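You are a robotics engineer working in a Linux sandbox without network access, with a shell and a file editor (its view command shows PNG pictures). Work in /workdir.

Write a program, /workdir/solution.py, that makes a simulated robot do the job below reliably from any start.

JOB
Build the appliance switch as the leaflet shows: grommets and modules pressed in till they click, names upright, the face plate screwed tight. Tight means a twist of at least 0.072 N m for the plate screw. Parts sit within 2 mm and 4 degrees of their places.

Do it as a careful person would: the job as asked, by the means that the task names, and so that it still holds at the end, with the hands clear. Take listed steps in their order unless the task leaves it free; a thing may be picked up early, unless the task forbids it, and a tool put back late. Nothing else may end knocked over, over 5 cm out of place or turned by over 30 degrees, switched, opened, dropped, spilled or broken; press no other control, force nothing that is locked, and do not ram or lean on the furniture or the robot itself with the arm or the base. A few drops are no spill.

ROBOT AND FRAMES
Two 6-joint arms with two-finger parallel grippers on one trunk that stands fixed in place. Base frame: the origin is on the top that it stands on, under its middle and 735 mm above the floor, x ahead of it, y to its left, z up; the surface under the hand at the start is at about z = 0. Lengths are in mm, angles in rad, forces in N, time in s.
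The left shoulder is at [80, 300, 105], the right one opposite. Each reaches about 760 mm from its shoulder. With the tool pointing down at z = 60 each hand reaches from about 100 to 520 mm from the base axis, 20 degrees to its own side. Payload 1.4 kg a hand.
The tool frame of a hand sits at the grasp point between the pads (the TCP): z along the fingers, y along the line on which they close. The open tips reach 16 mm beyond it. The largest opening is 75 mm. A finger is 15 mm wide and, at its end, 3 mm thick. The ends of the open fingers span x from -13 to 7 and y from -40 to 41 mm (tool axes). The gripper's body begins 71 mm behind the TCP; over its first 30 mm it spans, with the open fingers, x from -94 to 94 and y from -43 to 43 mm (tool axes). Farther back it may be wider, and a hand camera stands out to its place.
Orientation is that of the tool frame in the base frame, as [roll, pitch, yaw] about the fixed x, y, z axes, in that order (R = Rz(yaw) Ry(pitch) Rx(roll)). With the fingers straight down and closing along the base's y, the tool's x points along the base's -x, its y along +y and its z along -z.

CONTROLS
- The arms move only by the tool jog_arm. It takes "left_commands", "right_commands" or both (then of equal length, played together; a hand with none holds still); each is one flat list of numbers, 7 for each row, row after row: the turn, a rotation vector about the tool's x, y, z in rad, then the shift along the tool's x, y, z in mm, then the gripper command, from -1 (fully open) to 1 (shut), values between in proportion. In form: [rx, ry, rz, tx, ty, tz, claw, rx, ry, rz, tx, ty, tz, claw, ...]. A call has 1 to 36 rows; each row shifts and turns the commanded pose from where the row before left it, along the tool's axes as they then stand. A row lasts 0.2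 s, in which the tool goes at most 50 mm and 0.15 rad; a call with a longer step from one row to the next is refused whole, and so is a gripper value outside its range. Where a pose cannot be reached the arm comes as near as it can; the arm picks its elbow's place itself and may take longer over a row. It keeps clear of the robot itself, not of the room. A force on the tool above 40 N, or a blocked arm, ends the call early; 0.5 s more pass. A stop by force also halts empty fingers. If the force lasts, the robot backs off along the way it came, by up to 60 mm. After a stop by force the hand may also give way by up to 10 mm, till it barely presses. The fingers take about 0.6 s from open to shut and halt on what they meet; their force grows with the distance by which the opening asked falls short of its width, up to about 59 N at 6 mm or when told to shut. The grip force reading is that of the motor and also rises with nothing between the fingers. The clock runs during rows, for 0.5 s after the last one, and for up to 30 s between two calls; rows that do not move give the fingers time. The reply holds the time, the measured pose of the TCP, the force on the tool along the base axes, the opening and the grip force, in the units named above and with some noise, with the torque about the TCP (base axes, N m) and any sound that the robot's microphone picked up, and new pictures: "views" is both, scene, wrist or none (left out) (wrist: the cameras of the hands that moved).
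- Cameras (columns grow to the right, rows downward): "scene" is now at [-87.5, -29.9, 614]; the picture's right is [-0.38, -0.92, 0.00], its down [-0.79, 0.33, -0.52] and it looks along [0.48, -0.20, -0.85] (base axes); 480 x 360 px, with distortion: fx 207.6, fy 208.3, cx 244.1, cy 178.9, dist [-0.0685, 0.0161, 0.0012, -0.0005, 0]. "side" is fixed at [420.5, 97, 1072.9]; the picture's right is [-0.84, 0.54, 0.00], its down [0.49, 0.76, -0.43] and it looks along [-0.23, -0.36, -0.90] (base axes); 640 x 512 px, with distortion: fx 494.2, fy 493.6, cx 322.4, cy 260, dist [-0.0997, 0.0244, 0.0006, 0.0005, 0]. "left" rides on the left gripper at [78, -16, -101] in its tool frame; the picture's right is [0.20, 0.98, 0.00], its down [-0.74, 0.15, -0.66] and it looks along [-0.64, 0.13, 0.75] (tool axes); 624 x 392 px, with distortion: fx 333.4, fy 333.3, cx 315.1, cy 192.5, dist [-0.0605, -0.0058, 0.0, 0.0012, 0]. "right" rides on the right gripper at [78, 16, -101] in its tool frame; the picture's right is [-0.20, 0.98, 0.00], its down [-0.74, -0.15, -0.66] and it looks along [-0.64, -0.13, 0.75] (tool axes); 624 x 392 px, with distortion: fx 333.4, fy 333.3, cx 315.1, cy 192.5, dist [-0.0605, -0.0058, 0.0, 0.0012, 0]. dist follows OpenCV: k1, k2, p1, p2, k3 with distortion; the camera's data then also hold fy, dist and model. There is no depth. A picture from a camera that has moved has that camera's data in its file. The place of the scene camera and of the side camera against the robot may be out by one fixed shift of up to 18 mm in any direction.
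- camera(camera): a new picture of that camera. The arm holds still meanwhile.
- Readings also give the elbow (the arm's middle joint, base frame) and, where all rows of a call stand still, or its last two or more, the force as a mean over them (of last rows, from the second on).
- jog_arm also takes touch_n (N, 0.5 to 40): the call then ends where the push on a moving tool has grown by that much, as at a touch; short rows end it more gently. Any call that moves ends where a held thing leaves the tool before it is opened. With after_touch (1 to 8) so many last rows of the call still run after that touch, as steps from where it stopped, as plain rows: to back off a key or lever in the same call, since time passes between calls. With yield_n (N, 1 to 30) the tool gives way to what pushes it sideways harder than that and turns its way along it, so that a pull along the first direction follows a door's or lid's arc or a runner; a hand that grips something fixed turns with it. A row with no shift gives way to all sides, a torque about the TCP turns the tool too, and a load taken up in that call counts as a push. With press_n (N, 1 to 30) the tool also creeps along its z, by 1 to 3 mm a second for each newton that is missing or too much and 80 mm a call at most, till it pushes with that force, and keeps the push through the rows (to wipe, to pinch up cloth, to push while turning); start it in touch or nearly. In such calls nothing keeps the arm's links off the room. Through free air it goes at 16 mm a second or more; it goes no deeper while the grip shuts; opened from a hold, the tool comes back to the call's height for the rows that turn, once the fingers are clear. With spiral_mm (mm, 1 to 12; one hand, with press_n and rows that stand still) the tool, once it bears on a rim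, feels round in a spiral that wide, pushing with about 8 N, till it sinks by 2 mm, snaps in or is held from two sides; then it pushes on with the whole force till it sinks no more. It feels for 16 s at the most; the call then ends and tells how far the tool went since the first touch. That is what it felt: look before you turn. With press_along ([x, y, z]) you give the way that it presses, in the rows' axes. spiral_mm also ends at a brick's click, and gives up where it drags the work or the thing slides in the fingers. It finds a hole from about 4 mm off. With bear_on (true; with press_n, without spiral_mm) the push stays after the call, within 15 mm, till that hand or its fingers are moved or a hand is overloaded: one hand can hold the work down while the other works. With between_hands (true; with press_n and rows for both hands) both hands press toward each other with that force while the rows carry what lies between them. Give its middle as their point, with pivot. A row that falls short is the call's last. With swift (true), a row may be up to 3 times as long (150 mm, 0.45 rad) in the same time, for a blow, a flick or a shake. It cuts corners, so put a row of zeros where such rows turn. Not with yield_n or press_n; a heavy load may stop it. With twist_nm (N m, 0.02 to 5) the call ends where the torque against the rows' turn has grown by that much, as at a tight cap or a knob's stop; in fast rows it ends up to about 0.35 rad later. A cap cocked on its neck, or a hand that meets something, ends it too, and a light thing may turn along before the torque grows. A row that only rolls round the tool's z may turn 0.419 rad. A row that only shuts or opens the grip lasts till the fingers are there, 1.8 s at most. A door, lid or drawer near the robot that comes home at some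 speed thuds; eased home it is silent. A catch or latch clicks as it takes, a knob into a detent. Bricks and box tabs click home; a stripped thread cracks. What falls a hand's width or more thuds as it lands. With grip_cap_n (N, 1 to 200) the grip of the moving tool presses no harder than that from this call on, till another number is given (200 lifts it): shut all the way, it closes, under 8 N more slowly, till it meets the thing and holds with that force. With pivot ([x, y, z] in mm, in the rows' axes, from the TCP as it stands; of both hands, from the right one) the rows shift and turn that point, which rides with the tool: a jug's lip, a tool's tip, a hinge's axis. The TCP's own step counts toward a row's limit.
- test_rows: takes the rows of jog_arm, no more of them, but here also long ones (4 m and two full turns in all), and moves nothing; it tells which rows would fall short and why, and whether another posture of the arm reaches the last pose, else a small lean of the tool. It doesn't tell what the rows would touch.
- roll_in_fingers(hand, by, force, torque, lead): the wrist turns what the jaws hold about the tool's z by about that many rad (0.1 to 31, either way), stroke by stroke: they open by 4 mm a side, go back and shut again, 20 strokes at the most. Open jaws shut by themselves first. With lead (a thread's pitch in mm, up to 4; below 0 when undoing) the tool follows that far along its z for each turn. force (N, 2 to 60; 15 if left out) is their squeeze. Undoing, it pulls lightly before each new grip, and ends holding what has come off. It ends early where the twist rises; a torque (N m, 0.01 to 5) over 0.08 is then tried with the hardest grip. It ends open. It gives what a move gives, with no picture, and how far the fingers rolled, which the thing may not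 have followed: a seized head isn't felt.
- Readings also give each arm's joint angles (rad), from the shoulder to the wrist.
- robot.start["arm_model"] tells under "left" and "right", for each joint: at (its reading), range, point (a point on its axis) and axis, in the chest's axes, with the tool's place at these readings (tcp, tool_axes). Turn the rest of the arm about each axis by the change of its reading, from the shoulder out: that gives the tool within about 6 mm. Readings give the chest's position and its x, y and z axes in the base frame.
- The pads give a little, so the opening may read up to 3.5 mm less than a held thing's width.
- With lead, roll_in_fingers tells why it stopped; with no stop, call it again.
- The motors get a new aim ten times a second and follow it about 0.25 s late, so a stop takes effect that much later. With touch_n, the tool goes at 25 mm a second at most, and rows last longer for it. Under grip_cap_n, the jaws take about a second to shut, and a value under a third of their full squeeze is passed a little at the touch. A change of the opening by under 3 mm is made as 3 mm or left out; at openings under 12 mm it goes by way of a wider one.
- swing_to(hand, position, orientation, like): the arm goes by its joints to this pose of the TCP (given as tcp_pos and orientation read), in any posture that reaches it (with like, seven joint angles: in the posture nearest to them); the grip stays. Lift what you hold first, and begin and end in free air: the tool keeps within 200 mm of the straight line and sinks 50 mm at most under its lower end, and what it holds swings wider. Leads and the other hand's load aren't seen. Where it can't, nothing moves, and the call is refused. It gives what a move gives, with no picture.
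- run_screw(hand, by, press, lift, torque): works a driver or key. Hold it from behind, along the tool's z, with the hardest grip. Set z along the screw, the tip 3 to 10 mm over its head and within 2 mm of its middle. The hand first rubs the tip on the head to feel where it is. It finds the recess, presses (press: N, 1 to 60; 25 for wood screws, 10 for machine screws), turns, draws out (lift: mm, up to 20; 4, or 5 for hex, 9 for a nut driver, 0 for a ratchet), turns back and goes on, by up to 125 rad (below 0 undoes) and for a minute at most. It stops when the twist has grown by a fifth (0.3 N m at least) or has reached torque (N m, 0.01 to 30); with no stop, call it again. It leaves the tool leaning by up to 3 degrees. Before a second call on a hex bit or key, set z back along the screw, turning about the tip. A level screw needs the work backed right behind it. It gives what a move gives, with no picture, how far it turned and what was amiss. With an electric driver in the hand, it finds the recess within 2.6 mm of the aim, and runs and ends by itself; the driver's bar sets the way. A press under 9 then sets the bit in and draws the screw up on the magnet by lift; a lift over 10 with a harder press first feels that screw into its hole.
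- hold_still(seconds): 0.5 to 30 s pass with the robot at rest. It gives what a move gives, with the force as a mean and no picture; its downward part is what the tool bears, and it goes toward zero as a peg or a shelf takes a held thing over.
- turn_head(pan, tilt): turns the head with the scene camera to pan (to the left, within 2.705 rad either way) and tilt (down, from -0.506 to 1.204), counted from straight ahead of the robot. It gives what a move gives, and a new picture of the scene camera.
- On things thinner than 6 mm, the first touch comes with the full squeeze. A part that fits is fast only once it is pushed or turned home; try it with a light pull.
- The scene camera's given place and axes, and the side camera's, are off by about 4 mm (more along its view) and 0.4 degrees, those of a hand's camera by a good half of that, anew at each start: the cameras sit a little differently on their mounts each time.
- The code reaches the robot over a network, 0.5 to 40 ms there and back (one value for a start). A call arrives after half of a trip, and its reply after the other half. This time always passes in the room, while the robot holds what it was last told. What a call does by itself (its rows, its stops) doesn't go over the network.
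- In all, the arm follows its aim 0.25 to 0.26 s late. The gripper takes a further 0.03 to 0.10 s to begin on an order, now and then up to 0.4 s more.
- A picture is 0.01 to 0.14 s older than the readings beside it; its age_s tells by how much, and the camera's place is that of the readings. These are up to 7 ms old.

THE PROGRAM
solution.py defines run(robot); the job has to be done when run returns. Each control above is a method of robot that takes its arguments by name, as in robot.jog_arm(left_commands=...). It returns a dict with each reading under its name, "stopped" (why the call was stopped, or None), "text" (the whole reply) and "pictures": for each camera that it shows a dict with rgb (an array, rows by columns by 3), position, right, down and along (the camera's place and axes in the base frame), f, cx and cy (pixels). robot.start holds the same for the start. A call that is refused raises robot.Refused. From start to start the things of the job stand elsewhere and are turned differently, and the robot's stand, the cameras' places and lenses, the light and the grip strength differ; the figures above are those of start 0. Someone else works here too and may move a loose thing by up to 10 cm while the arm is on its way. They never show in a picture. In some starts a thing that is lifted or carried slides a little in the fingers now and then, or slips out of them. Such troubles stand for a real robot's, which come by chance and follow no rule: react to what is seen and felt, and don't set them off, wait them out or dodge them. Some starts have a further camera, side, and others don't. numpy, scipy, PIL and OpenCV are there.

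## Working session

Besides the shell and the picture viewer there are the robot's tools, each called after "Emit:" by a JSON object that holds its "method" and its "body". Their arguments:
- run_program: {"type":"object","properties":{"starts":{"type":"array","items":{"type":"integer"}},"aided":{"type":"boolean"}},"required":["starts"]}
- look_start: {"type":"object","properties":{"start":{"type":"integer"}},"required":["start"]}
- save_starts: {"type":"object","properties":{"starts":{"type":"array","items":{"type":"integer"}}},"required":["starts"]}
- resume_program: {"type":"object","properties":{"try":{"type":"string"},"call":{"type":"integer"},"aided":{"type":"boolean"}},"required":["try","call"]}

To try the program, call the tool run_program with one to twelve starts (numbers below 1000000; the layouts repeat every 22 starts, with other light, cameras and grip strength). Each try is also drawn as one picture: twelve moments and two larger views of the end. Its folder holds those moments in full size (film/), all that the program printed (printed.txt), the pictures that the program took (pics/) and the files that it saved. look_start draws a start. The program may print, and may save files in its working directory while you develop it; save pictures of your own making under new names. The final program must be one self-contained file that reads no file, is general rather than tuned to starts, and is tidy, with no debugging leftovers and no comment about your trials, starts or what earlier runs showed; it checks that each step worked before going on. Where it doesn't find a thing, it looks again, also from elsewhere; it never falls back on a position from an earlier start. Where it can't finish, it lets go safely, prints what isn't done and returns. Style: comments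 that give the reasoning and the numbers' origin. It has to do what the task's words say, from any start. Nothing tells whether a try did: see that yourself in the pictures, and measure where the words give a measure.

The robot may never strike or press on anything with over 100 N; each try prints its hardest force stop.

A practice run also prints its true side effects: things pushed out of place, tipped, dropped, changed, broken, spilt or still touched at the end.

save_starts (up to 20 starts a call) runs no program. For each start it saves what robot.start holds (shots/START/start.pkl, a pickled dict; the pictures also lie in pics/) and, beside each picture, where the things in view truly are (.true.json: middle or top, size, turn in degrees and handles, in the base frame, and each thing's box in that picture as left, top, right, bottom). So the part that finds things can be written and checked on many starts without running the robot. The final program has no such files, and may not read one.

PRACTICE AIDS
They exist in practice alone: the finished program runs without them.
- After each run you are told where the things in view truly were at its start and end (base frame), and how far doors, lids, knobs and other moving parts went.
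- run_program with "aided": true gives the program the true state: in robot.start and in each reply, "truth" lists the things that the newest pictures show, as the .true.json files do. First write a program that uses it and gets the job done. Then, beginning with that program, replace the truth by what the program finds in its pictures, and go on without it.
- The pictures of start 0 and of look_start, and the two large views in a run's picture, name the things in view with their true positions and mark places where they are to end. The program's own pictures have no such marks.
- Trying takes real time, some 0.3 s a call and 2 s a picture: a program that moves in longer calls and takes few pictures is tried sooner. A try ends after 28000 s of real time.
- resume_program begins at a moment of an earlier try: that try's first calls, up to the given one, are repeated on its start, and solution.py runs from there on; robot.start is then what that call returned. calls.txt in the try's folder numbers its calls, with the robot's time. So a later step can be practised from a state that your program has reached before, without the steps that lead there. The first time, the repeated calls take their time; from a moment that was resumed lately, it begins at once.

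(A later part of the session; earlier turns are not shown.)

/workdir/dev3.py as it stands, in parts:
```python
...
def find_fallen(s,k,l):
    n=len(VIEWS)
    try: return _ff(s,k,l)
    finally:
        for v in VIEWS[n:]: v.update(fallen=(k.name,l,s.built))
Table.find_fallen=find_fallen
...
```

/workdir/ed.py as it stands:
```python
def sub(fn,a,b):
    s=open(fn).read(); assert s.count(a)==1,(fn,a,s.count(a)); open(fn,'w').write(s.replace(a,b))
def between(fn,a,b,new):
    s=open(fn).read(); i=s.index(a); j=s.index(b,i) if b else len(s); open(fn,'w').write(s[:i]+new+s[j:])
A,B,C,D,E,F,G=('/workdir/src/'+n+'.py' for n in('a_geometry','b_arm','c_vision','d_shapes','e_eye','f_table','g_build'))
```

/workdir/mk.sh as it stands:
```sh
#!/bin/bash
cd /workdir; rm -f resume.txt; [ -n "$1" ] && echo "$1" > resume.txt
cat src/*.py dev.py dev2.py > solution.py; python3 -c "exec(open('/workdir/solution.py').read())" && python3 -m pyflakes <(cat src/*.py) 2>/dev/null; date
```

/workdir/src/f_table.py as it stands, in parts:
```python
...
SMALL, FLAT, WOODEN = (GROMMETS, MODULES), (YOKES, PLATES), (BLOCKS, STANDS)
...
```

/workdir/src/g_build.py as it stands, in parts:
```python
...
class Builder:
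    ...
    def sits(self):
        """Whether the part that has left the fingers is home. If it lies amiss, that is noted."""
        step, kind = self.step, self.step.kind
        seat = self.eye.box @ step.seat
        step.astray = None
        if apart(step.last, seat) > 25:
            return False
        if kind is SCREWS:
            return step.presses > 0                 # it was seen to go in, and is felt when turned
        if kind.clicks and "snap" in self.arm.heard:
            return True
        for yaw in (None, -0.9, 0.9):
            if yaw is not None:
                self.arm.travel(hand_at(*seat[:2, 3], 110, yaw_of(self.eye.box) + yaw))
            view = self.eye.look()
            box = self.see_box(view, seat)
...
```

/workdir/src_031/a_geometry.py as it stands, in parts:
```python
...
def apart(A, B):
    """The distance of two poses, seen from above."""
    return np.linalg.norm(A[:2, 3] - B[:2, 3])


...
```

```bash
cd /workdir; sed -i 's/v.update(fallen=(k.name,l,s.built))/v.update(fallen=(k.name,l))/' dev3.py; for s in 66 67 68 69 70 71; do echo "== $s"; grep -E "DROP|find_fallen|sits|!!|plan_grasp.*z \[ ?-?0\.[1-9]" runs/033_start$s/notes.txt | sed 's/^\[[0-9]* //' | cut -c1-190 | head -16; done
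```

```text
== 66
v15 75s]   DROP 0.63 [ 356. -206.   99.]
v15 75s]   !! line_up test drop
v15 75s]   sits False 0.98/0.8 [ 0.1  0.5  0.5 11.3  5.4  2.2]
v16 79s]   find_fallen last [ 356. -206.   99.] -> (array([ 355., -202.,   51.]), -180, 22) [([147.0, -56.0, 22.0], -100.0, 0), ([356.0, -201.0, 54.0], -90.0, 22)]
v25 145s]   sits True 0.97/0.8 [-0.2 -0.5  0.3 -1.5  1.6 -3.9]
v29 162s]   DROP 0.51 [ 278. -170.   97.]
v29 162s]   !! line_up test drop
v29 163s]   sits False 0.98/0.8 [ 0.1  0.5  0.8 22.7 12.   2.6]
v32 191s]   find_fallen last [ 278. -170.   97.] -> (array([ 236., -164.,   17.]), 132, 11) [([236.0, -164.0, 20.0], -139.0, 14), ([387.0, -295.0, 52.0], -90.0, 0)]
v41 238s]   sits True 0.99/0.9 [ 0.3 -0.2  0.5 -4.4  0.1 -2.3]
v45 253s]   DROP 0.90 [ 355. -275.   87.]
v45 253s]   !! line_up test drop
v46 254s]   sits True 0.87/0.6 [ -0.5   2.1   0.7  -1.2  -3.4 -11.1]
v47 276s]   !! tighten the fingers shut to 0.0 mm, which is no screw's head
v49 289s]   !! see_box the box was not where it had been [0.72, 0.79, 0.72, 0.48, 0.76, 0.65, 0.76, 0.34]
v50 313s]   !! tighten the fingers shut to 0.0 mm, which is no screw's head
== 67
v16 81s]   DROP 0.54 [ 379. -228.   97.]
v16 81s]   !! line_up test drop
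v16 82s]   sits False 1.00/0.9 [-0.1  0.2 -0.2  9.6  4.6  0.7]
v17 86s]   find_fallen last [ 379. -228.   97.] -> (array([ 379., -204.,   50.]), 179, 21) [([234.0, -94.0, 22.0], -91.0, 0), ([375.0, -197.0, 54.0], -90.0, 21)]
v27 130s]   sits True 0.99/0.8 [-0.5  0.4  0.3 -0.9  5.9  0.1]
v31 143s]   DROP 0.43 [ 297. -178.   97.]
v31 143s]   !! line_up test drop
v31 144s]   sits False 0.99/0.9 [-0.4 -0.3 -0.1  7.9  8.5  0.6]
v32 148s]   find_fallen last [ 297. -178.   97.] -> (array([ 297., -149.,   19.]), 178, 2) [([294.0, -144.0, 22.0], -92.0, 2), ([387.0, -295.0, 52.0], -90.0, 0)]
v42 202s]   sits True 0.98/0.8 [-0.1 -0.3  0.3  1.9  5.2  0.2]
v46 219s]   DROP 0.23 [ 392. -133.   82.]
v46 219s]   !! line_up test drop
v46 220s]   sits False 0.90/0.6 [-0.1  0.4 -0.1  2.8  3.6 -1.3]
v47 224s]   find_fallen last [ 392. -133.   82.] -> (array([ 392., -134.,   20.]), 178, 1) [([387.0, -129.0, 23.0], -91.0, 1)]
v51 254s]   DROP 0.81 [ 368. -256.   88.]
v51 254s]   !! line_up test drop
== 68
v15 74s]   DROP 1.00 [ 373. -293.   95.]
v15 74s]   !! line_up test drop
v16 75s]   sits True 0.97/0.9 [-0.1  0.   0.3 -1.4  5.5 -0.8]
v20 92s]   DROP 0.96 [ 310. -289.   96.]
v20 92s]   !! line_up test drop
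v23 104s]   sits False 0.72/0.9 [ 0.9  0.1 -1.2 17.1 -5.5  3.6]
v33 138s]   sits True 0.99/0.9 [ 0.   0.7 -0.7  7.5  8.2  1. ]
v36 147s]   !! send stopped in row 4 (right hand): the held thing left the tool; the commanded pose is now the measured one
v36 150s]   sits False 0.99/0.7 [-1.5 -1.9  2.5 12.3 -4.1  2.6]
v37 155s]   find_fallen last [423. -76.  53.] -> (array([421., -76.,  21.]), 176, 1) [([433.0, -81.0, 22.0], -94.0, 0)]
v41 184s]   DROP 0.45 [ 357. -165.   91.]
v41 184s]   !! line_up test drop
v41 184s]   sits False 0.99/0.6 [ 1.6  0.4 -0.2 10.7 -3.5  4.8]
v42 188s]   find_fallen last [ 357. -165.   91.] -> (array([ 356., -144.,   21.]), 176, 1) [([369.0, -147.0, 23.0], -94.0, 1)]
v46 213s]   DROP 0.28 [ 355. -116.   87.]
v46 213s]   !! line_up test drop
== 69
v15 73s]   DROP 0.65 [ 335. -192.  104.]
v15 73s]   !! line_up test drop
v15 74s]   sits False 0.97/0.9 [ 0.3 -0.3  0.2 16.9  2.8  0.3]
v16 77s]   find_fallen last [ 335. -192.  104.] -> (array([ 333., -190.,   48.]), -180, 19) [([350.0, -190.0, 52.0], -90.0, 20), ([269.0, -62.0, 22.0], -93.0, 0)]
v26 128s]   sits True 0.90/0.8 [-0.5  0.5  0.6 -0.3 -5.2 -0.6]
v31 145s]   DROP 0.47 [ 312. -195.   97.]
v31 145s]   !! line_up test drop
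v31 146s]   sits False 0.97/0.9 [-0.3 -0.3  0.3 14.7  4.1 -0.7]
v34 174s]   find_fallen last [ 312. -195.   97.] -> (array([ 314., -193.,   49.]), 177, 20) [([387.0, -295.0, 52.0], -90.0, 0), ([331.0, -195.0, 53.0], -95.0, 21)]
v42 209s]   sits True 0.90/0.8 [-0.2  0.  -0.3  8.7 -0.3 -1.5]
v47 230s]   DROP 0.98 [ 339. -289.   87.]
v47 230s]   !! line_up test drop
v50 243s]   sits False 0.70/0.7 [  1.3   2.2  -3.8   8.8  -0.2 -25.9]
v51 246s]   find_fallen last [ 339. -289.   87.] -> (array([ 339., -285.,   61.]), 179, 0) [([356.0, -285.0, 64.0], -91.0, 0)]
v55 276s]   DROP 0.89 [ 342. -279.   90.]
v55 276s]   !! line_up test drop
== 70
v15 70s]   DROP 0.64 [ 348. -235.   98.]
v15 70s]   !! line_up test drop
v15 70s]   sits False 0.99/1.0 [ 0.1 -0.2  0.6  9.2  2.1 -2.9]
v16 74s]   find_fallen last [ 348. -235.   98.] -> (array([ 348., -235.,   62.]), 180, 35) [([157.0, -119.0, 22.0], -82.0, 0), ([363.0, -237.0, 64.0], -93.0, 35)]
v27 120s]   sits True 0.99/0.8 [-0.5  0.6  0.2  0.7  2.6  0.8]
v31 135s]   DROP 0.49 [ 248. -183.   96.]
v31 135s]   !! line_up test drop
v31 136s]   sits False 0.99/0.9 [-0.1 -0.7  0.1  8.1  6.7  0.3]
v32 139s]   find_fallen last [ 248. -183.   96.] -> (array([ 249., -179.,   23.]), 163, 10) [([263.0, -178.0, 25.0], -107.0, 11), ([387.0, -295.0, 52.0], -90.0, 0)]
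v41 191s]   sits True 0.97/0.9 [-0.2 -0.8  0.4  2.3  8.4  0.4]
v46 209s]   DROP 0.88 [ 345. -278.   90.]
v46 209s]   !! line_up test drop
v49 223s]   sits False 0.49/0.7 [-0.7 -0.5  2.6 -7.9 70.1 10.2]
v50 227s]   find_fallen last [ 345. -278.   90.] -> (array([ 344., -276.,   62.]), -179, 0) [([359.0, -276.0, 64.0], -89.0, 0)]
v54 257s]   DROP 0.27 [ 351. -170.   91.]
v54 257s]   !! line_up test drop
== 71
v15 73s]   DROP 0.33 [ 328. -157.   96.]
v15 73s]   !! line_up test drop
v15 74s]   sits False 0.99/0.8 [ 0.  -0.1 -0.3 11.3  8.5  0.3]
v16 77s]   find_fallen last [ 328. -157.   96.] -> (array([ 326., -162.,   27.]), 175, 5) [([165.0, -57.0, 22.0], -98.0, 0), ([328.0, -157.0, 30.0], -94.0, 5)]
v27 143s]   sits True 0.97/0.8 [-0.  -0.4  0.3 -0.1  3.9  6.7]
v31 158s]   DROP 0.80 [ 314. -248.   98.]
v31 158s]   !! line_up test drop
v31 159s]   sits False 0.99/0.9 [-0.1 -0.  -0.3  9.1  8.5 -0.8]
v34 188s]   find_fallen last [ 314. -248.   98.] -> (array([ 313., -255.,   50.]), -180, 24) [([314.0, -252.0, 53.0], -90.0, 25), ([387.0, -295.0, 52.0], -90.0, 0)]
v37 211s]   !! shut_on the fingers shut to 50.3 mm, which is no yoke
v37 214s]   sits False 0.98/0.8 [ 0.2 -1.3 -0.4  9.3 -0.6 -4.8]
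v39 230s]   find_fallen last [ 314. -248.   98.] -> (array([ 311., -256.,   49.]), 180, 25) [([312.0, -253.0, 53.0], -90.0, 25), ([387.0, -295.0, 52.0], -90.0, 0)]
v42 255s]   !! shut_on the fingers shut to 50.7 mm, which is no yoke
v42 258s]   sits False 0.98/0.9 [-0.2 -0.4 -0.3  0.9 -3.9 -2.9]
v43 262s]   find_fallen last [ 314. -248.   98.] -> (array([ 309., -255.,   49.]), 180, 25) [([312.0, -253.0, 53.0], -90.0, 25), ([387.0, -295.0, 52.0], -90.0, 0)]
v46 287s]   !! shut_on the fingers shut to 50.7 mm, which is no yoke
```

```bash
cd /workdir; python3 - <<'E'
from ed import *
sub(G,'''        if apart(step.last, seat) > 25:
            return False
''','''        # A frame that lies off along its bars still fits most edges, so it must have been let go here.
        if apart(step.last, seat) > (6 if kind in FLAT else 25):
            return False
''')
E
sed -n '/^trace(Table,.find_fallen/p' dev3.py >> dev2.py; ./mk.sh
```

```text
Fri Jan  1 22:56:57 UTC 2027
```

Emit:
{"method": "run_program", "body": {"starts": [72,73,74,75,76,77,78,79,80,81,82,83], "aided": true}}

```text
start 72: the program ran to its end; ended at 2366 s after 1196 calls; force stops 1, the hardest at 40 N; side effects: none; picture: runs/034_start72/film.png
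truly, at the start (base frame, mm): grid yoke middle [171.0, -64.0, 22.0], turned -93.0 degrees; grid yoke middle [249.0, -69.0, 22.0], turned -93.0 degrees; face plate middle [375.0, -76.0, 22.0], turned -93.0 degrees; cable grommet middle [402.0, -461.0, 8.0], turned -79.0 degrees; cable grommet middle [384.0, -511.0, 8.0], turned -84.0 degrees; oven switch module middle [386.0, -557.0, 17.0], turned -97.0 degrees; hob switch module middle [121.0, -514.0, 17.0], turned -119.0 degrees; hood switch module middle [211.0, -569.0, 17.0], turned -60.0 degrees; boiling tap switch module middle [163.0, -352.0, 17.0], turned -59.0 degrees; fridge switch module middle [153.0, -590.0, 17.0], turned -91.0 degrees; freezer switch module middle [319.0, -599.0, 17.0], turned -96.0 degrees; dishwasher switch module middle [304.0, -505.0, 17.0], turned -109.0 degrees; wine cooler switch module middle [327.0, -456.0, 17.0], turned -103.0 degrees; leg socket middle [356.0, 243.0, 28.0], turned -90.0 degrees; levelling foot middle [465.0, 243.0, 21.0], turned -90.0 degrees; socket block middle [310.0, 243.0, 9.0], turned -90.0 degrees
truly, at the end (base frame, mm): grid yoke middle [322.0, -300.0, 52.0], turned -90.0 degrees; grid yoke middle [385.0, -300.0, 52.0], turned -90.0 degrees; face plate middle [353.0, -301.0, 64.0], turned -91.0 degrees; cable grommet middle [365.0, -272.0, 23.0], turned -139.0 degrees; cable grommet middle [365.0, -328.0, 23.0], turned 6.0 degrees; oven switch module middle [385.0, -260.0, 56.0], turned -91.0 degrees; hob switch module middle [386.0, -287.0, 55.0], turned -90.0 degrees; hood switch module middle [385.0, -314.0, 56.0], turned -91.0 degrees; boiling tap switch module middle [385.0, -341.0, 55.0], turned -90.0 degrees; fridge switch module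 middle [322.0, -260.0, 56.0], turned -90.0 degrees; freezer switch module middle [321.0, -287.0, 56.0], turned -90.0 degrees; dishwasher switch module middle [321.0, -314.0, 56.0], turned -90.0 degrees; wine cooler switch module middle [322.0, -341.0, 56.0], turned -91.0 degrees; leg socket middle [356.0, 243.0, 28.0], turned -90.0 degrees; levelling foot middle [465.0, 243.0, 21.0], turned -90.0 degrees; socket block middle [310.0, 243.0, 9.0], turned -90.0 degrees
truly, parts that move: way bar (green end pushed in: it drives in; red: o slides from -5 (shut) to 5 (open) mm: 5 at the start, 5 to 5 on the way, 5 at the end; electric cross screwdriver shaft turns from 0 (shut) to 360 (open) degrees: -0 at the start, -0 to -0 on the way, -0 at the end
right screw: it keeps standing on the rim
right screw: it keeps standing on the rim
right screw: stopped in row 27 (right hand): the force on the tool passed its limit at 40 N (the readings are from after the stop); the commanded pose is now the measured one
The switch is built.

start 73: the program ran to its end; ended at 2697 s after 1373 calls; force stops 1, the hardest at 125 N; side effects: none; picture: runs/034_start73/film.png
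truly, at the start (base frame, mm): grid yoke middle [178.0, -97.0, 22.0], turned -87.0 degrees; grid yoke middle [255.0, -92.0, 22.0], turned -87.0 degrees; face plate middle [382.0, -85.0, 22.0], turned -87.0 degrees; cable grommet middle [398.0, -461.0, 8.0], turned -95.0 degrees; cable grommet middle [390.0, -513.0, 8.0], turned -90.0 degrees; oven switch module middle [341.0, -517.0, 17.0], turned -95.0 degrees; hob switch module middle [213.0, -575.0, 17.0], turned -91.0 degrees; hood switch module middle [378.0, -608.0, 17.0], turned -68.0 degrees; boiling tap switch module middle [186.0, -368.0, 17.0], turned -83.0 degrees; fridge switch module middle [272.0, -643.0, 17.0], turned -129.0 degrees; freezer switch module middle [312.0, -590.0, 17.0], turned -95.0 degrees; dishwasher switch module middle [185.0, -501.0, 17.0], turned -100.0 degrees; wine cooler switch module middle [293.0, -457.0, 17.0], turned -73.0 degrees; leg socket middle [356.0, 243.0, 28.0], turned -90.0 degrees; levelling foot middle [465.0, 243.0, 21.0], turned -90.0 degrees; socket block middle [310.0, 243.0, 9.0], turned -90.0 degrees
truly, at the end (base frame, mm): grid yoke middle [322.0, -290.0, 52.0], turned -91.0 degrees; grid yoke middle [385.0, -291.0, 52.0], turned -91.0 degrees; face plate middle [353.0, -290.0, 64.0], turned -91.0 degrees; cable grommet middle [366.0, -263.0, 23.0], turned -155.0 degrees; cable grommet middle [365.0, -319.0, 23.0], turned -31.0 degrees; oven switch module middle [385.0, -251.0, 56.0], turned -91.0 degrees; hob switch module middle [385.0, -278.0, 55.0], turned -91.0 degrees; hood switch module middle [385.0, -305.0, 55.0], turned -91.0 degrees; boiling tap switch module middle [384.0, -332.0, 56.0], turned -91.0 degrees; fridge switch module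 middle [322.0, -250.0, 56.0], turned -91.0 degrees; freezer switch module middle [322.0, -277.0, 55.0], turned -91.0 degrees; dishwasher switch module middle [322.0, -304.0, 56.0], turned -91.0 degrees; wine cooler switch module middle [321.0, -331.0, 56.0], turned -91.0 degrees; leg socket middle [356.0, 243.0, 28.0], turned -90.0 degrees; levelling foot middle [465.0, 243.0, 21.0], turned -90.0 degrees; socket block middle [310.0, 243.0, 9.0], turned -90.0 degrees
truly, parts that move: way bar (green end pushed in: it drives in; red: o slides from -5 (shut) to 5 (open) mm: 5 at the start, 5 to 5 on the way, 5 at the end; electric cross screwdriver shaft turns from 0 (shut) to 360 (open) degrees: -0 at the start, -0 to -0 on the way, -0 at the end
face plate: stopped in row 9 (right hand): the held thing left the tool; the commanded pose is now the measured one
face plate: it is not home yet
right screw: it keeps standing on the rim
right screw: it keeps standing on the rim
right screw: it keeps standing on the rim
left screw: stopped in row 3 (right hand): the force on the tool passed its limit at 125 N (the readings are from after the stop); the commanded pose is now the measured one
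The switch is built.

start 74: the program ran to its end; ended at 2037 s after 1009 calls; force stops 0; side effects: none; picture: runs/034_start74/film.png
truly, at the start (base frame, mm): grid yoke middle [214.0, -59.0, 22.0], turned -98.0 degrees; grid yoke middle [291.0, -69.0, 22.0], turned -98.0 degrees; face plate middle [417.0, -86.0, 22.0], turned -98.0 degrees; cable grommet middle [408.0, -469.0, 8.0], turned -92.0 degrees; cable grommet middle [408.0, -520.0, 8.0], turned -114.0 degrees; oven switch module middle [342.0, -519.0, 17.0], turned -84.0 degrees; hob switch module middle [252.0, -569.0, 17.0], turned -63.0 degrees; hood switch module middle [353.0, -667.0, 17.0], turned -121.0 degrees; boiling tap switch module middle [159.0, -365.0, 17.0], turned -84.0 degrees; fridge switch module middle [143.0, -602.0, 17.0], turned -75.0 degrees; freezer switch module middle [399.0, -580.0, 17.0], turned -96.0 degrees; dishwasher switch module middle [179.0, -505.0, 17.0], turned -68.0 degrees; wine cooler switch module middle [297.0, -466.0, 17.0], turned -111.0 degrees; plate screw middle [475.0, -546.0, 21.0], turned -72.0 degrees; leg socket middle [356.0, 243.0, 28.0], turned -90.0 degrees; levelling foot middle [465.0, 243.0, 21.0], turned -90.0 degrees
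truly, at the end (base frame, mm): grid yoke middle [325.0, -295.0, 52.0], turned -90.0 degrees; grid yoke middle [388.0, -295.0, 52.0], turned -89.0 degrees; face plate middle [357.0, -295.0, 64.0], turned -90.0 degrees; cable grommet middle [368.0, -267.0, 23.0], turned -153.0 degrees; cable grommet middle [368.0, -323.0, 23.0], turned -39.0 degrees; oven switch module middle [388.0, -255.0, 55.0], turned -90.0 degrees; hob switch module middle [388.0, -282.0, 56.0], turned -90.0 degrees; hood switch module middle [388.0, -309.0, 56.0], turned -90.0 degrees; boiling tap switch module middle [389.0, -336.0, 55.0], turned -89.0 degrees; fridge switch module middle [325.0, -255.0, 56.0], turned -90.0 degrees; freezer switch module middle [325.0, -282.0, 55.0], turned -90.0 degrees; dishwasher switch module middle [325.0, -309.0, 56.0], turned -90.0 degrees; wine cooler switch module middle [324.0, -336.0, 56.0], turned -90.0 degrees; leg socket middle [356.0, 243.0, 28.0], turned -90.0 degrees; levelling foot middle [465.0, 243.0, 21.0], turned -90.0 degrees; socket block middle [310.0, 243.0, 9.0], turned -90.0 degrees
truly, parts that move: way bar (green end pushed in: it drives in; red: o slides from -5 (shut) to 5 (open) mm: 5 at the start, 5 to 5 on the way, 5 at the end
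right grommet: the grommet is not where it was seen
right grommet: the grommet is not where it was seen
The switch is built.

start 75: the program ran to its end; ended at 1856 s after 920 calls; force stops 0; side effects: none; picture: runs/034_start75/film.png
truly, at the start (base frame, mm): grid yoke middle [187.0, -91.0, 22.0], turned -85.0 degrees; grid yoke middle [265.0, -85.0, 22.0], turned -85.0 degrees; face plate middle [392.0, -75.0, 22.0], turned -85.0 degrees; cable grommet middle [398.0, -441.0, 8.0], turned -86.0 degrees; cable grommet middle [385.0, -495.0, 8.0], turned -86.0 degrees; oven switch module middle [328.0, -517.0, 17.0], turned -104.0 degrees; hob switch module middle [182.0, -582.0, 17.0], turned -113.0 degrees; hood switch module middle [306.0, -639.0, 17.0], turned -106.0 degrees; boiling tap switch module middle [141.0, -389.0, 17.0], turned -84.0 degrees; fridge switch module middle [225.0, -637.0, 17.0], turned -122.0 degrees; freezer switch module middle [295.0, -584.0, 17.0], turned -61.0 degrees; dishwasher switch module middle [176.0, -463.0, 17.0], turned -112.0 degrees; wine cooler switch module middle [278.0, -462.0, 17.0], turned -85.0 degrees; leg socket middle [356.0, 243.0, 28.0], turned -90.0 degrees; levelling foot middle [465.0, 243.0, 21.0], turned -90.0 degrees; socket block middle [310.0, 243.0, 9.0], turned -90.0 degrees
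truly, at the end (base frame, mm): grid yoke middle [321.0, -290.0, 52.0], turned -91.0 degrees; grid yoke middle [385.0, -292.0, 52.0], turned -91.0 degrees; face plate middle [353.0, -291.0, 64.0], turned -91.0 degrees; cable grommet middle [365.0, -263.0, 23.0], turned 176.0 degrees; cable grommet middle [364.0, -319.0, 23.0], turned 35.0 degrees; oven switch module middle [385.0, -251.0, 56.0], turned -91.0 degrees; hob switch module middle [385.0, -278.0, 56.0], turned -91.0 degrees; hood switch module middle [384.0, -305.0, 56.0], turned -91.0 degrees; boiling tap switch module middle [384.0, -332.0, 56.0], turned -91.0 degrees; fridge switch module middle [321.0, -250.0, 56.0], turned -91.0 degrees; freezer switch module middle [321.0, -277.0, 56.0], turned -91.0 degrees; dishwasher switch module middle [320.0, -304.0, 56.0], turned -91.0 degrees; wine cooler switch module middle [320.0, -331.0, 56.0], turned -91.0 degrees; leg socket middle [356.0, 243.0, 28.0], turned -90.0 degrees; levelling foot middle [465.0, 243.0, 21.0], turned -90.0 degrees; socket block middle [310.0, 243.0, 9.0], turned -90.0 degrees
truly, parts that move: way bar (green end pushed in: it drives in; red: o slides from -5 (shut) to 5 (open) mm: 5 at the start, 5 to 5 on the way, 5 at the end; electric cross screwdriver shaft turns from 0 (shut) to 360 (open) degrees: -0 at the start, -0 to -0 on the way, -0 at the end
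left grommet: the grommet is not where it was seen
oven module: the module is not where it was seen
oven module: the module is not where it was seen
left screw: the fingertips do not meet the plate beside the screw
The switch is built.

start 76: the program ran to its end; ended at 3946 s after 2032 calls; force stops 0; side effects: none; picture: runs/034_start76/film.png
truly, at the start (base frame, mm): grid yoke middle [169.0, -83.0, 22.0], turned -87.0 degrees; grid yoke middle [247.0, -79.0, 22.0], turned -87.0 degrees; face plate middle [374.0, -73.0, 22.0], turned -87.0 degrees; cable grommet middle [388.0, -456.0, 8.0], turned -105.0 degrees; cable grommet middle [389.0, -528.0, 8.0], turned -102.0 degrees; oven switch module middle [298.0, -515.0, 17.0], turned -58.0 degrees; hob switch module middle [169.0, -540.0, 17.0], turned -110.0 degrees; hood switch module middle [338.0, -675.0, 17.0], turned -103.0 degrees; boiling tap switch module middle [185.0, -420.0, 17.0], turned -109.0 degrees; fridge switch module middle [237.0, -579.0, 17.0], turned -121.0 degrees; freezer switch module middle [357.0, -604.0, 17.0], turned -73.0 degrees; dishwasher switch module middle [227.0, -484.0, 17.0], turned -88.0 degrees; wine cooler switch module middle [306.0, -442.0, 17.0], turned -89.0 degrees; leg socket middle [356.0, 243.0, 28.0], turned -90.0 degrees; levelling foot middle [465.0, 243.0, 21.0], turned -90.0 degrees; socket block middle [310.0, 243.0, 9.0], turned -90.0 degrees
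truly, at the end (base frame, mm): grid yoke middle [323.0, -295.0, 52.0], turned -90.0 degrees; grid yoke middle [387.0, -295.0, 52.0], turned -90.0 degrees; face plate middle [355.0, -295.0, 64.0], turned -90.0 degrees; cable grommet middle [367.0, -267.0, 23.0], turned -165.0 degrees; cable grommet middle [367.0, -323.0, 23.0], turned 16.0 degrees; oven switch module middle [387.0, -254.0, 56.0], turned -90.0 degrees; hob switch module middle [387.0, -281.0, 56.0], turned -90.0 degrees; hood switch module middle [387.0, -308.0, 56.0], turned -90.0 degrees; boiling tap switch module middle [387.0, -335.0, 55.0], turned -90.0 degrees; fridge switch module middle [323.0, -254.0, 56.0], turned -91.0 degrees; freezer switch module middle [323.0, -281.0, 56.0], turned -90.0 degrees; dishwasher switch module middle [323.0, -308.0, 56.0], turned -91.0 degrees; wine cooler switch module middle [323.0, -335.0, 56.0], turned -91.0 degrees; leg socket middle [356.0, 243.0, 28.0], turned -90.0 degrees; levelling foot middle [465.0, 243.0, 21.0], turned -90.0 degrees; socket block middle [310.0, 243.0, 9.0], turned -90.0 degrees
left screw: it keeps standing on the rim
left screw: it keeps standing on the rim
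left screw: it keeps standing on the rim
left screw: it keeps standing on the rim
left screw: it keeps standing on the rim
left screw: it keeps standing on the rim
left screw: it keeps standing on the rim
left screw: it keeps standing on the rim
left screw: it keeps standing on the rim
left screw: it keeps standing on the rim
left screw: it keeps standing on the rim
left screw: it keeps standing on the rim
Stopped: left screw: given up. Not done: left screw, right screw, tightening.

start 77: the program ran to its end; ended at 1685 s after 884 calls; force stops 1, the hardest at 72 N; side effects: none; picture: runs/034_start77/film.png
truly, at the start (base frame, mm): grid yoke middle [187.0, -98.0, 22.0], turned -90.0 degrees; grid yoke middle [265.0, -99.0, 22.0], turned -90.0 degrees; face plate middle [392.0, -100.0, 22.0], turned -90.0 degrees; cable grommet middle [352.0, -447.0, 8.0], turned -85.0 degrees; cable grommet middle [392.0, -528.0, 8.0], turned -83.0 degrees; oven switch module middle [307.0, -511.0, 17.0], turned -77.0 degrees; hob switch module middle [256.0, -575.0, 17.0], turned -85.0 degrees; hood switch module middle [393.0, -592.0, 17.0], turned -103.0 degrees; boiling tap switch module middle [182.0, -467.0, 17.0], turned -78.0 degrees; fridge switch module middle [208.0, -647.0, 17.0], turned -94.0 degrees; freezer switch module middle [335.0, -571.0, 17.0], turned -101.0 degrees; dishwasher switch module middle [220.0, -517.0, 17.0], turned -80.0 degrees; wine cooler switch module middle [272.0, -445.0, 17.0], turned -82.0 degrees; leg socket middle [356.0, 243.0, 28.0], turned -90.0 degrees; levelling foot middle [465.0, 243.0, 21.0], turned -90.0 degrees; socket block middle [310.0, 243.0, 9.0], turned -90.0 degrees
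truly, at the end (base frame, mm): grid yoke middle [316.0, -283.0, 52.0], turned -94.0 degrees; grid yoke middle [380.0, -288.0, 52.0], turned -94.0 degrees; face plate middle [348.0, -285.0, 64.0], turned -94.0 degrees; cable grommet middle [362.0, -258.0, 23.0], turned -149.0 degrees; cable grommet middle [358.0, -314.0, 23.0], turned 34.0 degrees; oven switch module middle [383.0, -247.0, 56.0], turned -94.0 degrees; hob switch module middle [381.0, -274.0, 56.0], turned -95.0 degrees; hood switch module middle [379.0, -301.0, 55.0], turned -94.0 degrees; boiling tap switch module middle [376.0, -328.0, 56.0], turned -93.0 degrees; fridge switch module middle [319.0, -243.0, 56.0], turned -94.0 degrees; freezer switch module middle [317.0, -270.0, 55.0], turned -94.0 degrees; dishwasher switch module middle [315.0, -297.0, 56.0], turned -95.0 degrees; wine cooler switch module middle [313.0, -324.0, 56.0], turned -95.0 degrees; leg socket middle [356.0, 243.0, 28.0], turned -90.0 degrees; levelling foot middle [465.0, 243.0, 21.0], turned -90.0 degrees; socket block middle [310.0, 243.0, 9.0], turned -90.0 degrees
truly, parts that move: way bar (green end pushed in: it drives in; red: o slides from -5 (shut) to 5 (open) mm: 5 at the start, 5 to 5 on the way, 5 at the end
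freezer module: the module is not where it was seen
left screw: stopped in row 33 (right hand): the force on the tool passed its limit at 72 N (the readings are from after the stop); the commanded pose is now the measured one
right screw: a pose was out of reach
The switch is built.

start 78: the program ran to its end; ended at 2002 s after 973 calls; force stops 0; side effects: none; picture: runs/034_start78/film.png
truly, at the start (base frame, mm): grid yoke middle [228.0, -92.0, 22.0], turned -89.0 degrees; grid yoke middle [306.0, -90.0, 22.0], turned -89.0 degrees; face plate middle [433.0, -87.0, 22.0], turned -89.0 degrees; cable grommet middle [398.0, -465.0, 8.0], turned -94.0 degrees; cable grommet middle [395.0, -511.0, 8.0], turned -94.0 degrees; oven switch module middle [198.0, -372.0, 17.0], turned -93.0 degrees; hob switch module middle [127.0, -530.0, 17.0], turned -81.0 degrees; hood switch module middle [354.0, -639.0, 17.0], turned -70.0 degrees; boiling tap switch module middle [182.0, -450.0, 17.0], turned -62.0 degrees; fridge switch module middle [216.0, -604.0, 17.0], turned -51.0 degrees; freezer switch module middle [337.0, -512.0, 17.0], turned -79.0 degrees; dishwasher switch module middle [292.0, -562.0, 17.0], turned -75.0 degrees; wine cooler switch module middle [311.0, -443.0, 17.0], turned -88.0 degrees; leg socket middle [356.0, 243.0, 28.0], turned -90.0 degrees; levelling foot middle [465.0, 243.0, 21.0], turned -90.0 degrees; socket block middle [310.0, 243.0, 9.0], turned -90.0 degrees
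truly, at the end (base frame, mm): grid yoke middle [324.0, -301.0, 52.0], turned -90.0 degrees; grid yoke middle [388.0, -301.0, 52.0], turned -90.0 degrees; face plate middle [356.0, -300.0, 64.0], turned -90.0 degrees; cable grommet middle [368.0, -273.0, 23.0], turned -154.0 degrees; cable grommet middle [368.0, -329.0, 23.0], turned 53.0 degrees; oven switch module middle [388.0, -260.0, 56.0], turned -91.0 degrees; hob switch module middle [388.0, -287.0, 55.0], turned -90.0 degrees; hood switch module middle [388.0, -314.0, 56.0], turned -90.0 degrees; boiling tap switch module middle [388.0, -341.0, 56.0], turned -90.0 degrees; fridge switch module middle [324.0, -260.0, 56.0], turned -90.0 degrees; freezer switch module middle [324.0, -287.0, 56.0], turned -91.0 degrees; dishwasher switch module middle [324.0, -314.0, 56.0], turned -91.0 degrees; wine cooler switch module middle [324.0, -341.0, 56.0], turned -90.0 degrees; leg socket middle [356.0, 243.0, 28.0], turned -90.0 degrees; levelling foot middle [465.0, 243.0, 21.0], turned -90.0 degrees; socket block middle [310.0, 243.0, 9.0], turned -90.0 degrees
truly, parts that move: way bar (green end pushed in: it drives in; red: o slides from -5 (shut) to 5 (open) mm: 5 at the start, 5 to 5 on the way, 5 at the end; electric cross screwdriver shaft turns from 0 (shut) to 360 (open) degrees: -0 at the start, -0 to -0 on the way, -0 at the end
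right grommet: it is not home yet
The switch is built.

start 79: the program ran to its end; ended at 2095 s after 1024 calls; force stops 0; side effects: none; picture: runs/034_start79/film.png
truly, at the start (base frame, mm): grid yoke middle [162.0, -90.0, 22.0], turned -87.0 degrees; grid yoke middle [240.0, -86.0, 22.0], turned -87.0 degrees; face plate middle [366.0, -81.0, 22.0], turned -87.0 degrees; cable grommet middle [340.0, -466.0, 8.0], turned -124.0 degrees; cable grommet middle [435.0, -510.0, 8.0], turned -122.0 degrees; oven switch module middle [336.0, -518.0, 17.0], turned -82.0 degrees; hob switch module middle [142.0, -519.0, 17.0], turned -64.0 degrees; hood switch module middle [318.0, -637.0, 17.0], turned -78.0 degrees; boiling tap switch module middle [183.0, -373.0, 17.0], turned -88.0 degrees; fridge switch module middle [191.0, -595.0, 17.0], turned -99.0 degrees; freezer switch module middle [294.0, -583.0, 17.0], turned -75.0 degrees; dishwasher switch module middle [279.0, -532.0, 17.0], turned -89.0 degrees; wine cooler switch module middle [254.0, -480.0, 17.0], turned -114.0 degrees; leg socket middle [356.0, 243.0, 28.0], turned -90.0 degrees; levelling foot middle [465.0, 243.0, 21.0], turned -90.0 degrees; socket block middle [310.0, 243.0, 9.0], turned -90.0 degrees
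truly, at the end (base frame, mm): grid yoke middle [322.0, -292.0, 52.0], turned -91.0 degrees; grid yoke middle [386.0, -293.0, 52.0], turned -91.0 degrees; face plate middle [354.0, -292.0, 64.0], turned -90.0 degrees; cable grommet middle [366.0, -265.0, 23.0], turned 176.0 degrees; cable grommet middle [366.0, -321.0, 23.0], turned -33.0 degrees; oven switch module middle [386.0, -253.0, 56.0], turned -91.0 degrees; hob switch module middle [386.0, -280.0, 55.0], turned -91.0 degrees; hood switch module middle [386.0, -307.0, 55.0], turned -91.0 degrees; boiling tap switch module middle [385.0, -334.0, 55.0], turned -91.0 degrees; fridge switch module middle [323.0, -252.0, 56.0], turned -91.0 degrees; freezer switch module middle [322.0, -279.0, 56.0], turned -91.0 degrees; dishwasher switch module middle [322.0, -306.0, 56.0], turned -91.0 degrees; wine cooler switch module middle [322.0, -333.0, 56.0], turned -91.0 degrees; leg socket middle [356.0, 243.0, 28.0], turned -90.0 degrees; levelling foot middle [465.0, 243.0, 21.0], turned -90.0 degrees; socket block middle [310.0, 243.0, 9.0], turned -90.0 degrees
left screw: the fingertips do not meet the plate beside the screw
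The switch is built.

start 80: the program ran to its end; ended at 1014 s after 2624 calls; force stops 0; side effects: none; picture: runs/034_start80/film.png
truly, at the start (base frame, mm): grid yoke middle [105.0, -62.0, 22.0], turned -98.0 degrees; grid yoke middle [182.0, -73.0, 22.0], turned -98.0 degrees; face plate middle [308.0, -92.0, 22.0], turned -98.0 degrees; cable grommet middle [390.0, -455.0, 8.0], turned -90.0 degrees; cable grommet middle [364.0, -508.0, 8.0], turned -81.0 degrees; oven switch module middle [311.0, -504.0, 17.0], turned -98.0 degrees; hob switch module middle [163.0, -523.0, 17.0], turned -67.0 degrees; hood switch module middle [325.0, -630.0, 17.0], turned -70.0 degrees; boiling tap switch module middle [172.0, -332.0, 17.0], turned -84.0 degrees; fridge switch module middle [148.0, -619.0, 17.0], turned -57.0 degrees; freezer switch module middle [246.0, -467.0, 17.0], turned -99.0 degrees; dishwasher switch module middle [186.0, -399.0, 17.0], turned -99.0 degrees; wine cooler switch module middle [328.0, -446.0, 17.0], turned -88.0 degrees; leg socket middle [356.0, 243.0, 28.0], turned -90.0 degrees; levelling foot middle [465.0, 243.0, 21.0], turned -90.0 degrees; socket block middle [310.0, 243.0, 9.0], turned -90.0 degrees
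truly, at the end (base frame, mm): grid yoke middle [323.0, -295.0, 52.0], turned -90.0 degrees; grid yoke middle [387.0, -295.0, 52.0], turned -90.0 degrees; face plate middle [308.0, -92.0, 22.0], turned -98.0 degrees; cable grommet middle [367.0, -267.0, 23.0], turned -150.0 degrees; cable grommet middle [367.0, -323.0, 23.0], turned 10.0 degrees; oven switch module middle [311.0, -504.0, 17.0], turned -98.0 degrees; hob switch module middle [163.0, -523.0, 17.0], turned -67.0 degrees; hood switch module middle [325.0, -630.0, 17.0], turned -70.0 degrees; boiling tap switch module middle [141.0, -289.0, 17.0], turned -89.0 degrees; fridge switch module middle [148.0, -619.0, 17.0], turned -57.0 degrees; freezer switch module middle [246.0, -467.0, 17.0], turned -99.0 degrees; dishwasher switch module middle [186.0, -399.0, 17.0], turned -99.0 degrees; wine cooler switch module middle [328.0, -446.0, 17.0], turned -88.0 degrees; plate screw middle [437.0, -480.0, 21.0], turned -75.0 degrees; plate screw middle [447.0, -519.0, 21.0], turned -75.0 degrees; leg socket middle [356.0, 243.0, 28.0], turned -90.0 degrees
tap module: the module is not where it was seen
tap module: the module is out of reach
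tap module: the module is out of reach
tap module: the module is out of reach
tap module: the module is out of reach
tap module: the module is out of reach
tap module: the module is out of reach
tap module: the module is out of reach
tap module: the module is out of reach
tap module: the module is out of reach
tap module: the module is out of reach
tap module: the module is out of reach
Stopped: tap module: given up. Not done: tap module, hood module, hob module, oven module, wine module, dishes module, freezer module, fridge module, face plate, left screw, right screw, tightening.

start 81: the program ran to its end; ended at 1698 s after 894 calls; force stops 0; side effects: none; picture: runs/034_start81/film.png
truly, at the start (base frame, mm): grid yoke middle [111.0, -110.0, 22.0], turned -84.0 degrees; grid yoke middle [188.0, -102.0, 22.0], turned -84.0 degrees; face plate middle [315.0, -89.0, 22.0], turned -84.0 degrees; cable grommet middle [343.0, -452.0, 8.0], turned -102.0 degrees; cable grommet middle [378.0, -515.0, 8.0], turned -57.0 degrees; oven switch module middle [316.0, -501.0, 17.0], turned -84.0 degrees; hob switch module middle [180.0, -590.0, 17.0], turned -105.0 degrees; hood switch module middle [277.0, -665.0, 17.0], turned -88.0 degrees; boiling tap switch module middle [202.0, -362.0, 17.0], turned -94.0 degrees; fridge switch module middle [113.0, -583.0, 17.0], turned -108.0 degrees; freezer switch module middle [177.0, -486.0, 17.0], turned -90.0 degrees; dishwasher switch module middle [290.0, -557.0, 17.0], turned -111.0 degrees; wine cooler switch module middle [284.0, -443.0, 17.0], turned -93.0 degrees; leg socket middle [356.0, 243.0, 28.0], turned -90.0 degrees; levelling foot middle [465.0, 243.0, 21.0], turned -90.0 degrees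; socket block middle [310.0, 243.0, 9.0], turned -90.0 degrees
truly, at the end (base frame, mm): grid yoke middle [323.0, -290.0, 52.0], turned -90.0 degrees; grid yoke middle [387.0, -290.0, 52.0], turned -90.0 degrees; face plate middle [356.0, -291.0, 64.0], turned -90.0 degrees; cable grommet middle [367.0, -262.0, 23.0], turned -163.0 degrees; cable grommet middle [366.0, -318.0, 23.0], turned 34.0 degrees; oven switch module middle [387.0, -250.0, 56.0], turned -90.0 degrees; hob switch module middle [387.0, -277.0, 56.0], turned -91.0 degrees; hood switch module middle [387.0, -304.0, 56.0], turned -91.0 degrees; boiling tap switch module middle [386.0, -331.0, 56.0], turned -90.0 degrees; fridge switch module middle [323.0, -249.0, 56.0], turned -91.0 degrees; freezer switch module middle [323.0, -276.0, 56.0], turned -91.0 degrees; dishwasher switch module middle [323.0, -303.0, 56.0], turned -91.0 degrees; wine cooler switch module middle [323.0, -330.0, 56.0], turned -91.0 degrees; leg socket middle [356.0, 243.0, 28.0], turned -90.0 degrees; levelling foot middle [465.0, 243.0, 21.0], turned -90.0 degrees; socket block middle [310.0, 243.0, 9.0], turned -90.0 degrees
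face plate: stopped in row 15 (right hand): the held thing left the tool; the commanded pose is now the measured one
The switch is built.

start 82: the program ran to its end; ended at 2235 s after 1187 calls; force stops 0; side effects: none; picture: runs/034_start82/film.png
truly, at the start (base frame, mm): grid yoke middle [179.0, -84.0, 22.0], turned -92.0 degrees; grid yoke middle [257.0, -87.0, 22.0], turned -92.0 degrees; face plate middle [384.0, -91.0, 22.0], turned -92.0 degrees; cable grommet middle [386.0, -453.0, 8.0], turned -100.0 degrees; cable grommet middle [390.0, -513.0, 8.0], turned -90.0 degrees; oven switch module middle [295.0, -518.0, 17.0], turned -82.0 degrees; hob switch module middle [177.0, -494.0, 17.0], turned -55.0 degrees; hood switch module middle [197.0, -561.0, 17.0], turned -85.0 degrees; boiling tap switch module middle [186.0, -401.0, 17.0], turned -68.0 degrees; fridge switch module middle [375.0, -611.0, 17.0], turned -79.0 degrees; freezer switch module middle [382.0, -559.0, 17.0], turned -92.0 degrees; dishwasher switch module middle [256.0, -467.0, 17.0], turned -77.0 degrees; wine cooler switch module middle [328.0, -472.0, 17.0], turned -102.0 degrees; leg socket middle [356.0, 243.0, 28.0], turned -90.0 degrees; levelling foot middle [465.0, 243.0, 21.0], turned -90.0 degrees; socket block middle [310.0, 243.0, 9.0], turned -90.0 degrees
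truly, at the end (base frame, mm): grid yoke middle [322.0, -297.0, 52.0], turned -90.0 degrees; grid yoke middle [386.0, -297.0, 52.0], turned -90.0 degrees; face plate middle [354.0, -298.0, 64.0], turned -90.0 degrees; cable grommet middle [366.0, -269.0, 23.0], turned -160.0 degrees; cable grommet middle [366.0, -325.0, 23.0], turned -29.0 degrees; oven switch module middle [386.0, -256.0, 56.0], turned -90.0 degrees; hob switch module middle [386.0, -283.0, 56.0], turned -90.0 degrees; hood switch module middle [386.0, -310.0, 56.0], turned -90.0 degrees; boiling tap switch module middle [386.0, -337.0, 56.0], turned -90.0 degrees; fridge switch module middle [322.0, -256.0, 56.0], turned -90.0 degrees; freezer switch module middle [322.0, -283.0, 56.0], turned -90.0 degrees; dishwasher switch module middle [322.0, -310.0, 56.0], turned -90.0 degrees; wine cooler switch module middle [322.0, -337.0, 56.0], turned -90.0 degrees; leg socket middle [356.0, 243.0, 28.0], turned -90.0 degrees; levelling foot middle [465.0, 243.0, 21.0], turned -90.0 degrees; socket block middle [310.0, 243.0, 9.0], turned -90.0 degrees
truly, parts that move: way bar (green end pushed in: it drives in; red: o slides from -5 (shut) to 5 (open) mm: 5 at the start, 5 to 5 on the way, 5 at the end; electric cross screwdriver shaft turns from 0 (shut) to 360 (open) degrees: -0 at the start, -0 to -0 on the way, -0 at the end
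left screw: it keeps standing on the rim
left screw: it keeps standing on the rim
left screw: it keeps standing on the rim
left screw: it keeps standing on the rim
left screw: it keeps standing on the rim
left screw: the fingers shut to 0.0 mm, which is no screw's head
left screw: the box was not where it had been
left screw: the fingers shut to 0.0 mm, which is no screw's head
left screw: stopped in row 1 (right hand): the held thing left the tool; the commanded pose is now the measured one
Stopped: the twist was not reached at the left screw. Not done: tightening.

start 83: the program ran to its end; ended at 2299 s after 1073 calls; force stops 0; side effects: none; picture: runs/034_start83/film.png
truly, at the start (base frame, mm): grid yoke middle [152.0, -59.0, 22.0], turned -100.0 degrees; grid yoke middle [229.0, -72.0, 22.0], turned -100.0 degrees; face plate middle [354.0, -93.0, 22.0], turned -100.0 degrees; cable grommet middle [290.0, -454.0, 8.0], turned -89.0 degrees; cable grommet middle [366.0, -451.0, 8.0], turned -103.0 degrees; oven switch module middle [297.0, -510.0, 17.0], turned -106.0 degrees; hob switch module middle [190.0, -555.0, 17.0], turned -92.0 degrees; hood switch module middle [402.0, -612.0, 17.0], turned -88.0 degrees; boiling tap switch module middle [183.0, -369.0, 17.0], turned -100.0 degrees; fridge switch module middle [160.0, -615.0, 17.0], turned -125.0 degrees; freezer switch module middle [412.0, -562.0, 17.0], turned -55.0 degrees; dishwasher switch module middle [184.0, -479.0, 17.0], turned -88.0 degrees; wine cooler switch module middle [201.0, -420.0, 17.0], turned -89.0 degrees; plate screw middle [500.0, -505.0, 21.0], turned -109.0 degrees; leg socket middle [356.0, 243.0, 28.0], turned -90.0 degrees; levelling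 foot middle [465.0, 243.0, 21.0], turned -90.0 degrees
truly, at the end (base frame, mm): grid yoke middle [322.0, -294.0, 52.0], turned -90.0 degrees; grid yoke middle [386.0, -294.0, 52.0], turned -90.0 degrees; face plate middle [353.0, -294.0, 64.0], turned -90.0 degrees; cable grommet middle [365.0, -322.0, 23.0], turned 31.0 degrees; cable grommet middle [365.0, -266.0, 23.0], turned -163.0 degrees; oven switch module middle [386.0, -253.0, 56.0], turned -90.0 degrees; hob switch module middle [386.0, -280.0, 55.0], turned -90.0 degrees; hood switch module middle [386.0, -307.0, 56.0], turned -90.0 degrees; boiling tap switch module middle [386.0, -334.0, 55.0], turned -90.0 degrees; fridge switch module middle [321.0, -253.0, 56.0], turned -90.0 degrees; freezer switch module middle [321.0, -281.0, 56.0], turned -91.0 degrees; dishwasher switch module middle [322.0, -307.0, 56.0], turned -91.0 degrees; wine cooler switch module middle [322.0, -334.0, 55.0], turned -90.0 degrees; leg socket middle [356.0, 243.0, 28.0], turned -90.0 degrees; levelling foot middle [465.0, 243.0, 21.0], turned -90.0 degrees; socket block middle [310.0, 243.0, 9.0], turned -90.0 degrees
truly, parts that move: way bar (green end pushed in: it drives in; red: o slides from -5 (shut) to 5 (open) mm: 5 at the start, 5 to 5 on the way, 5 at the end; electric cross screwdriver shaft turns from 0 (shut) to 360 (open) degrees: -0 at the start, -0 to -0 on the way, -0 at the end
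hood module: a pose on the way is out of reach
hood module: a pose on the way is out of reach
left screw: the twist does not rise
The switch is built.
```

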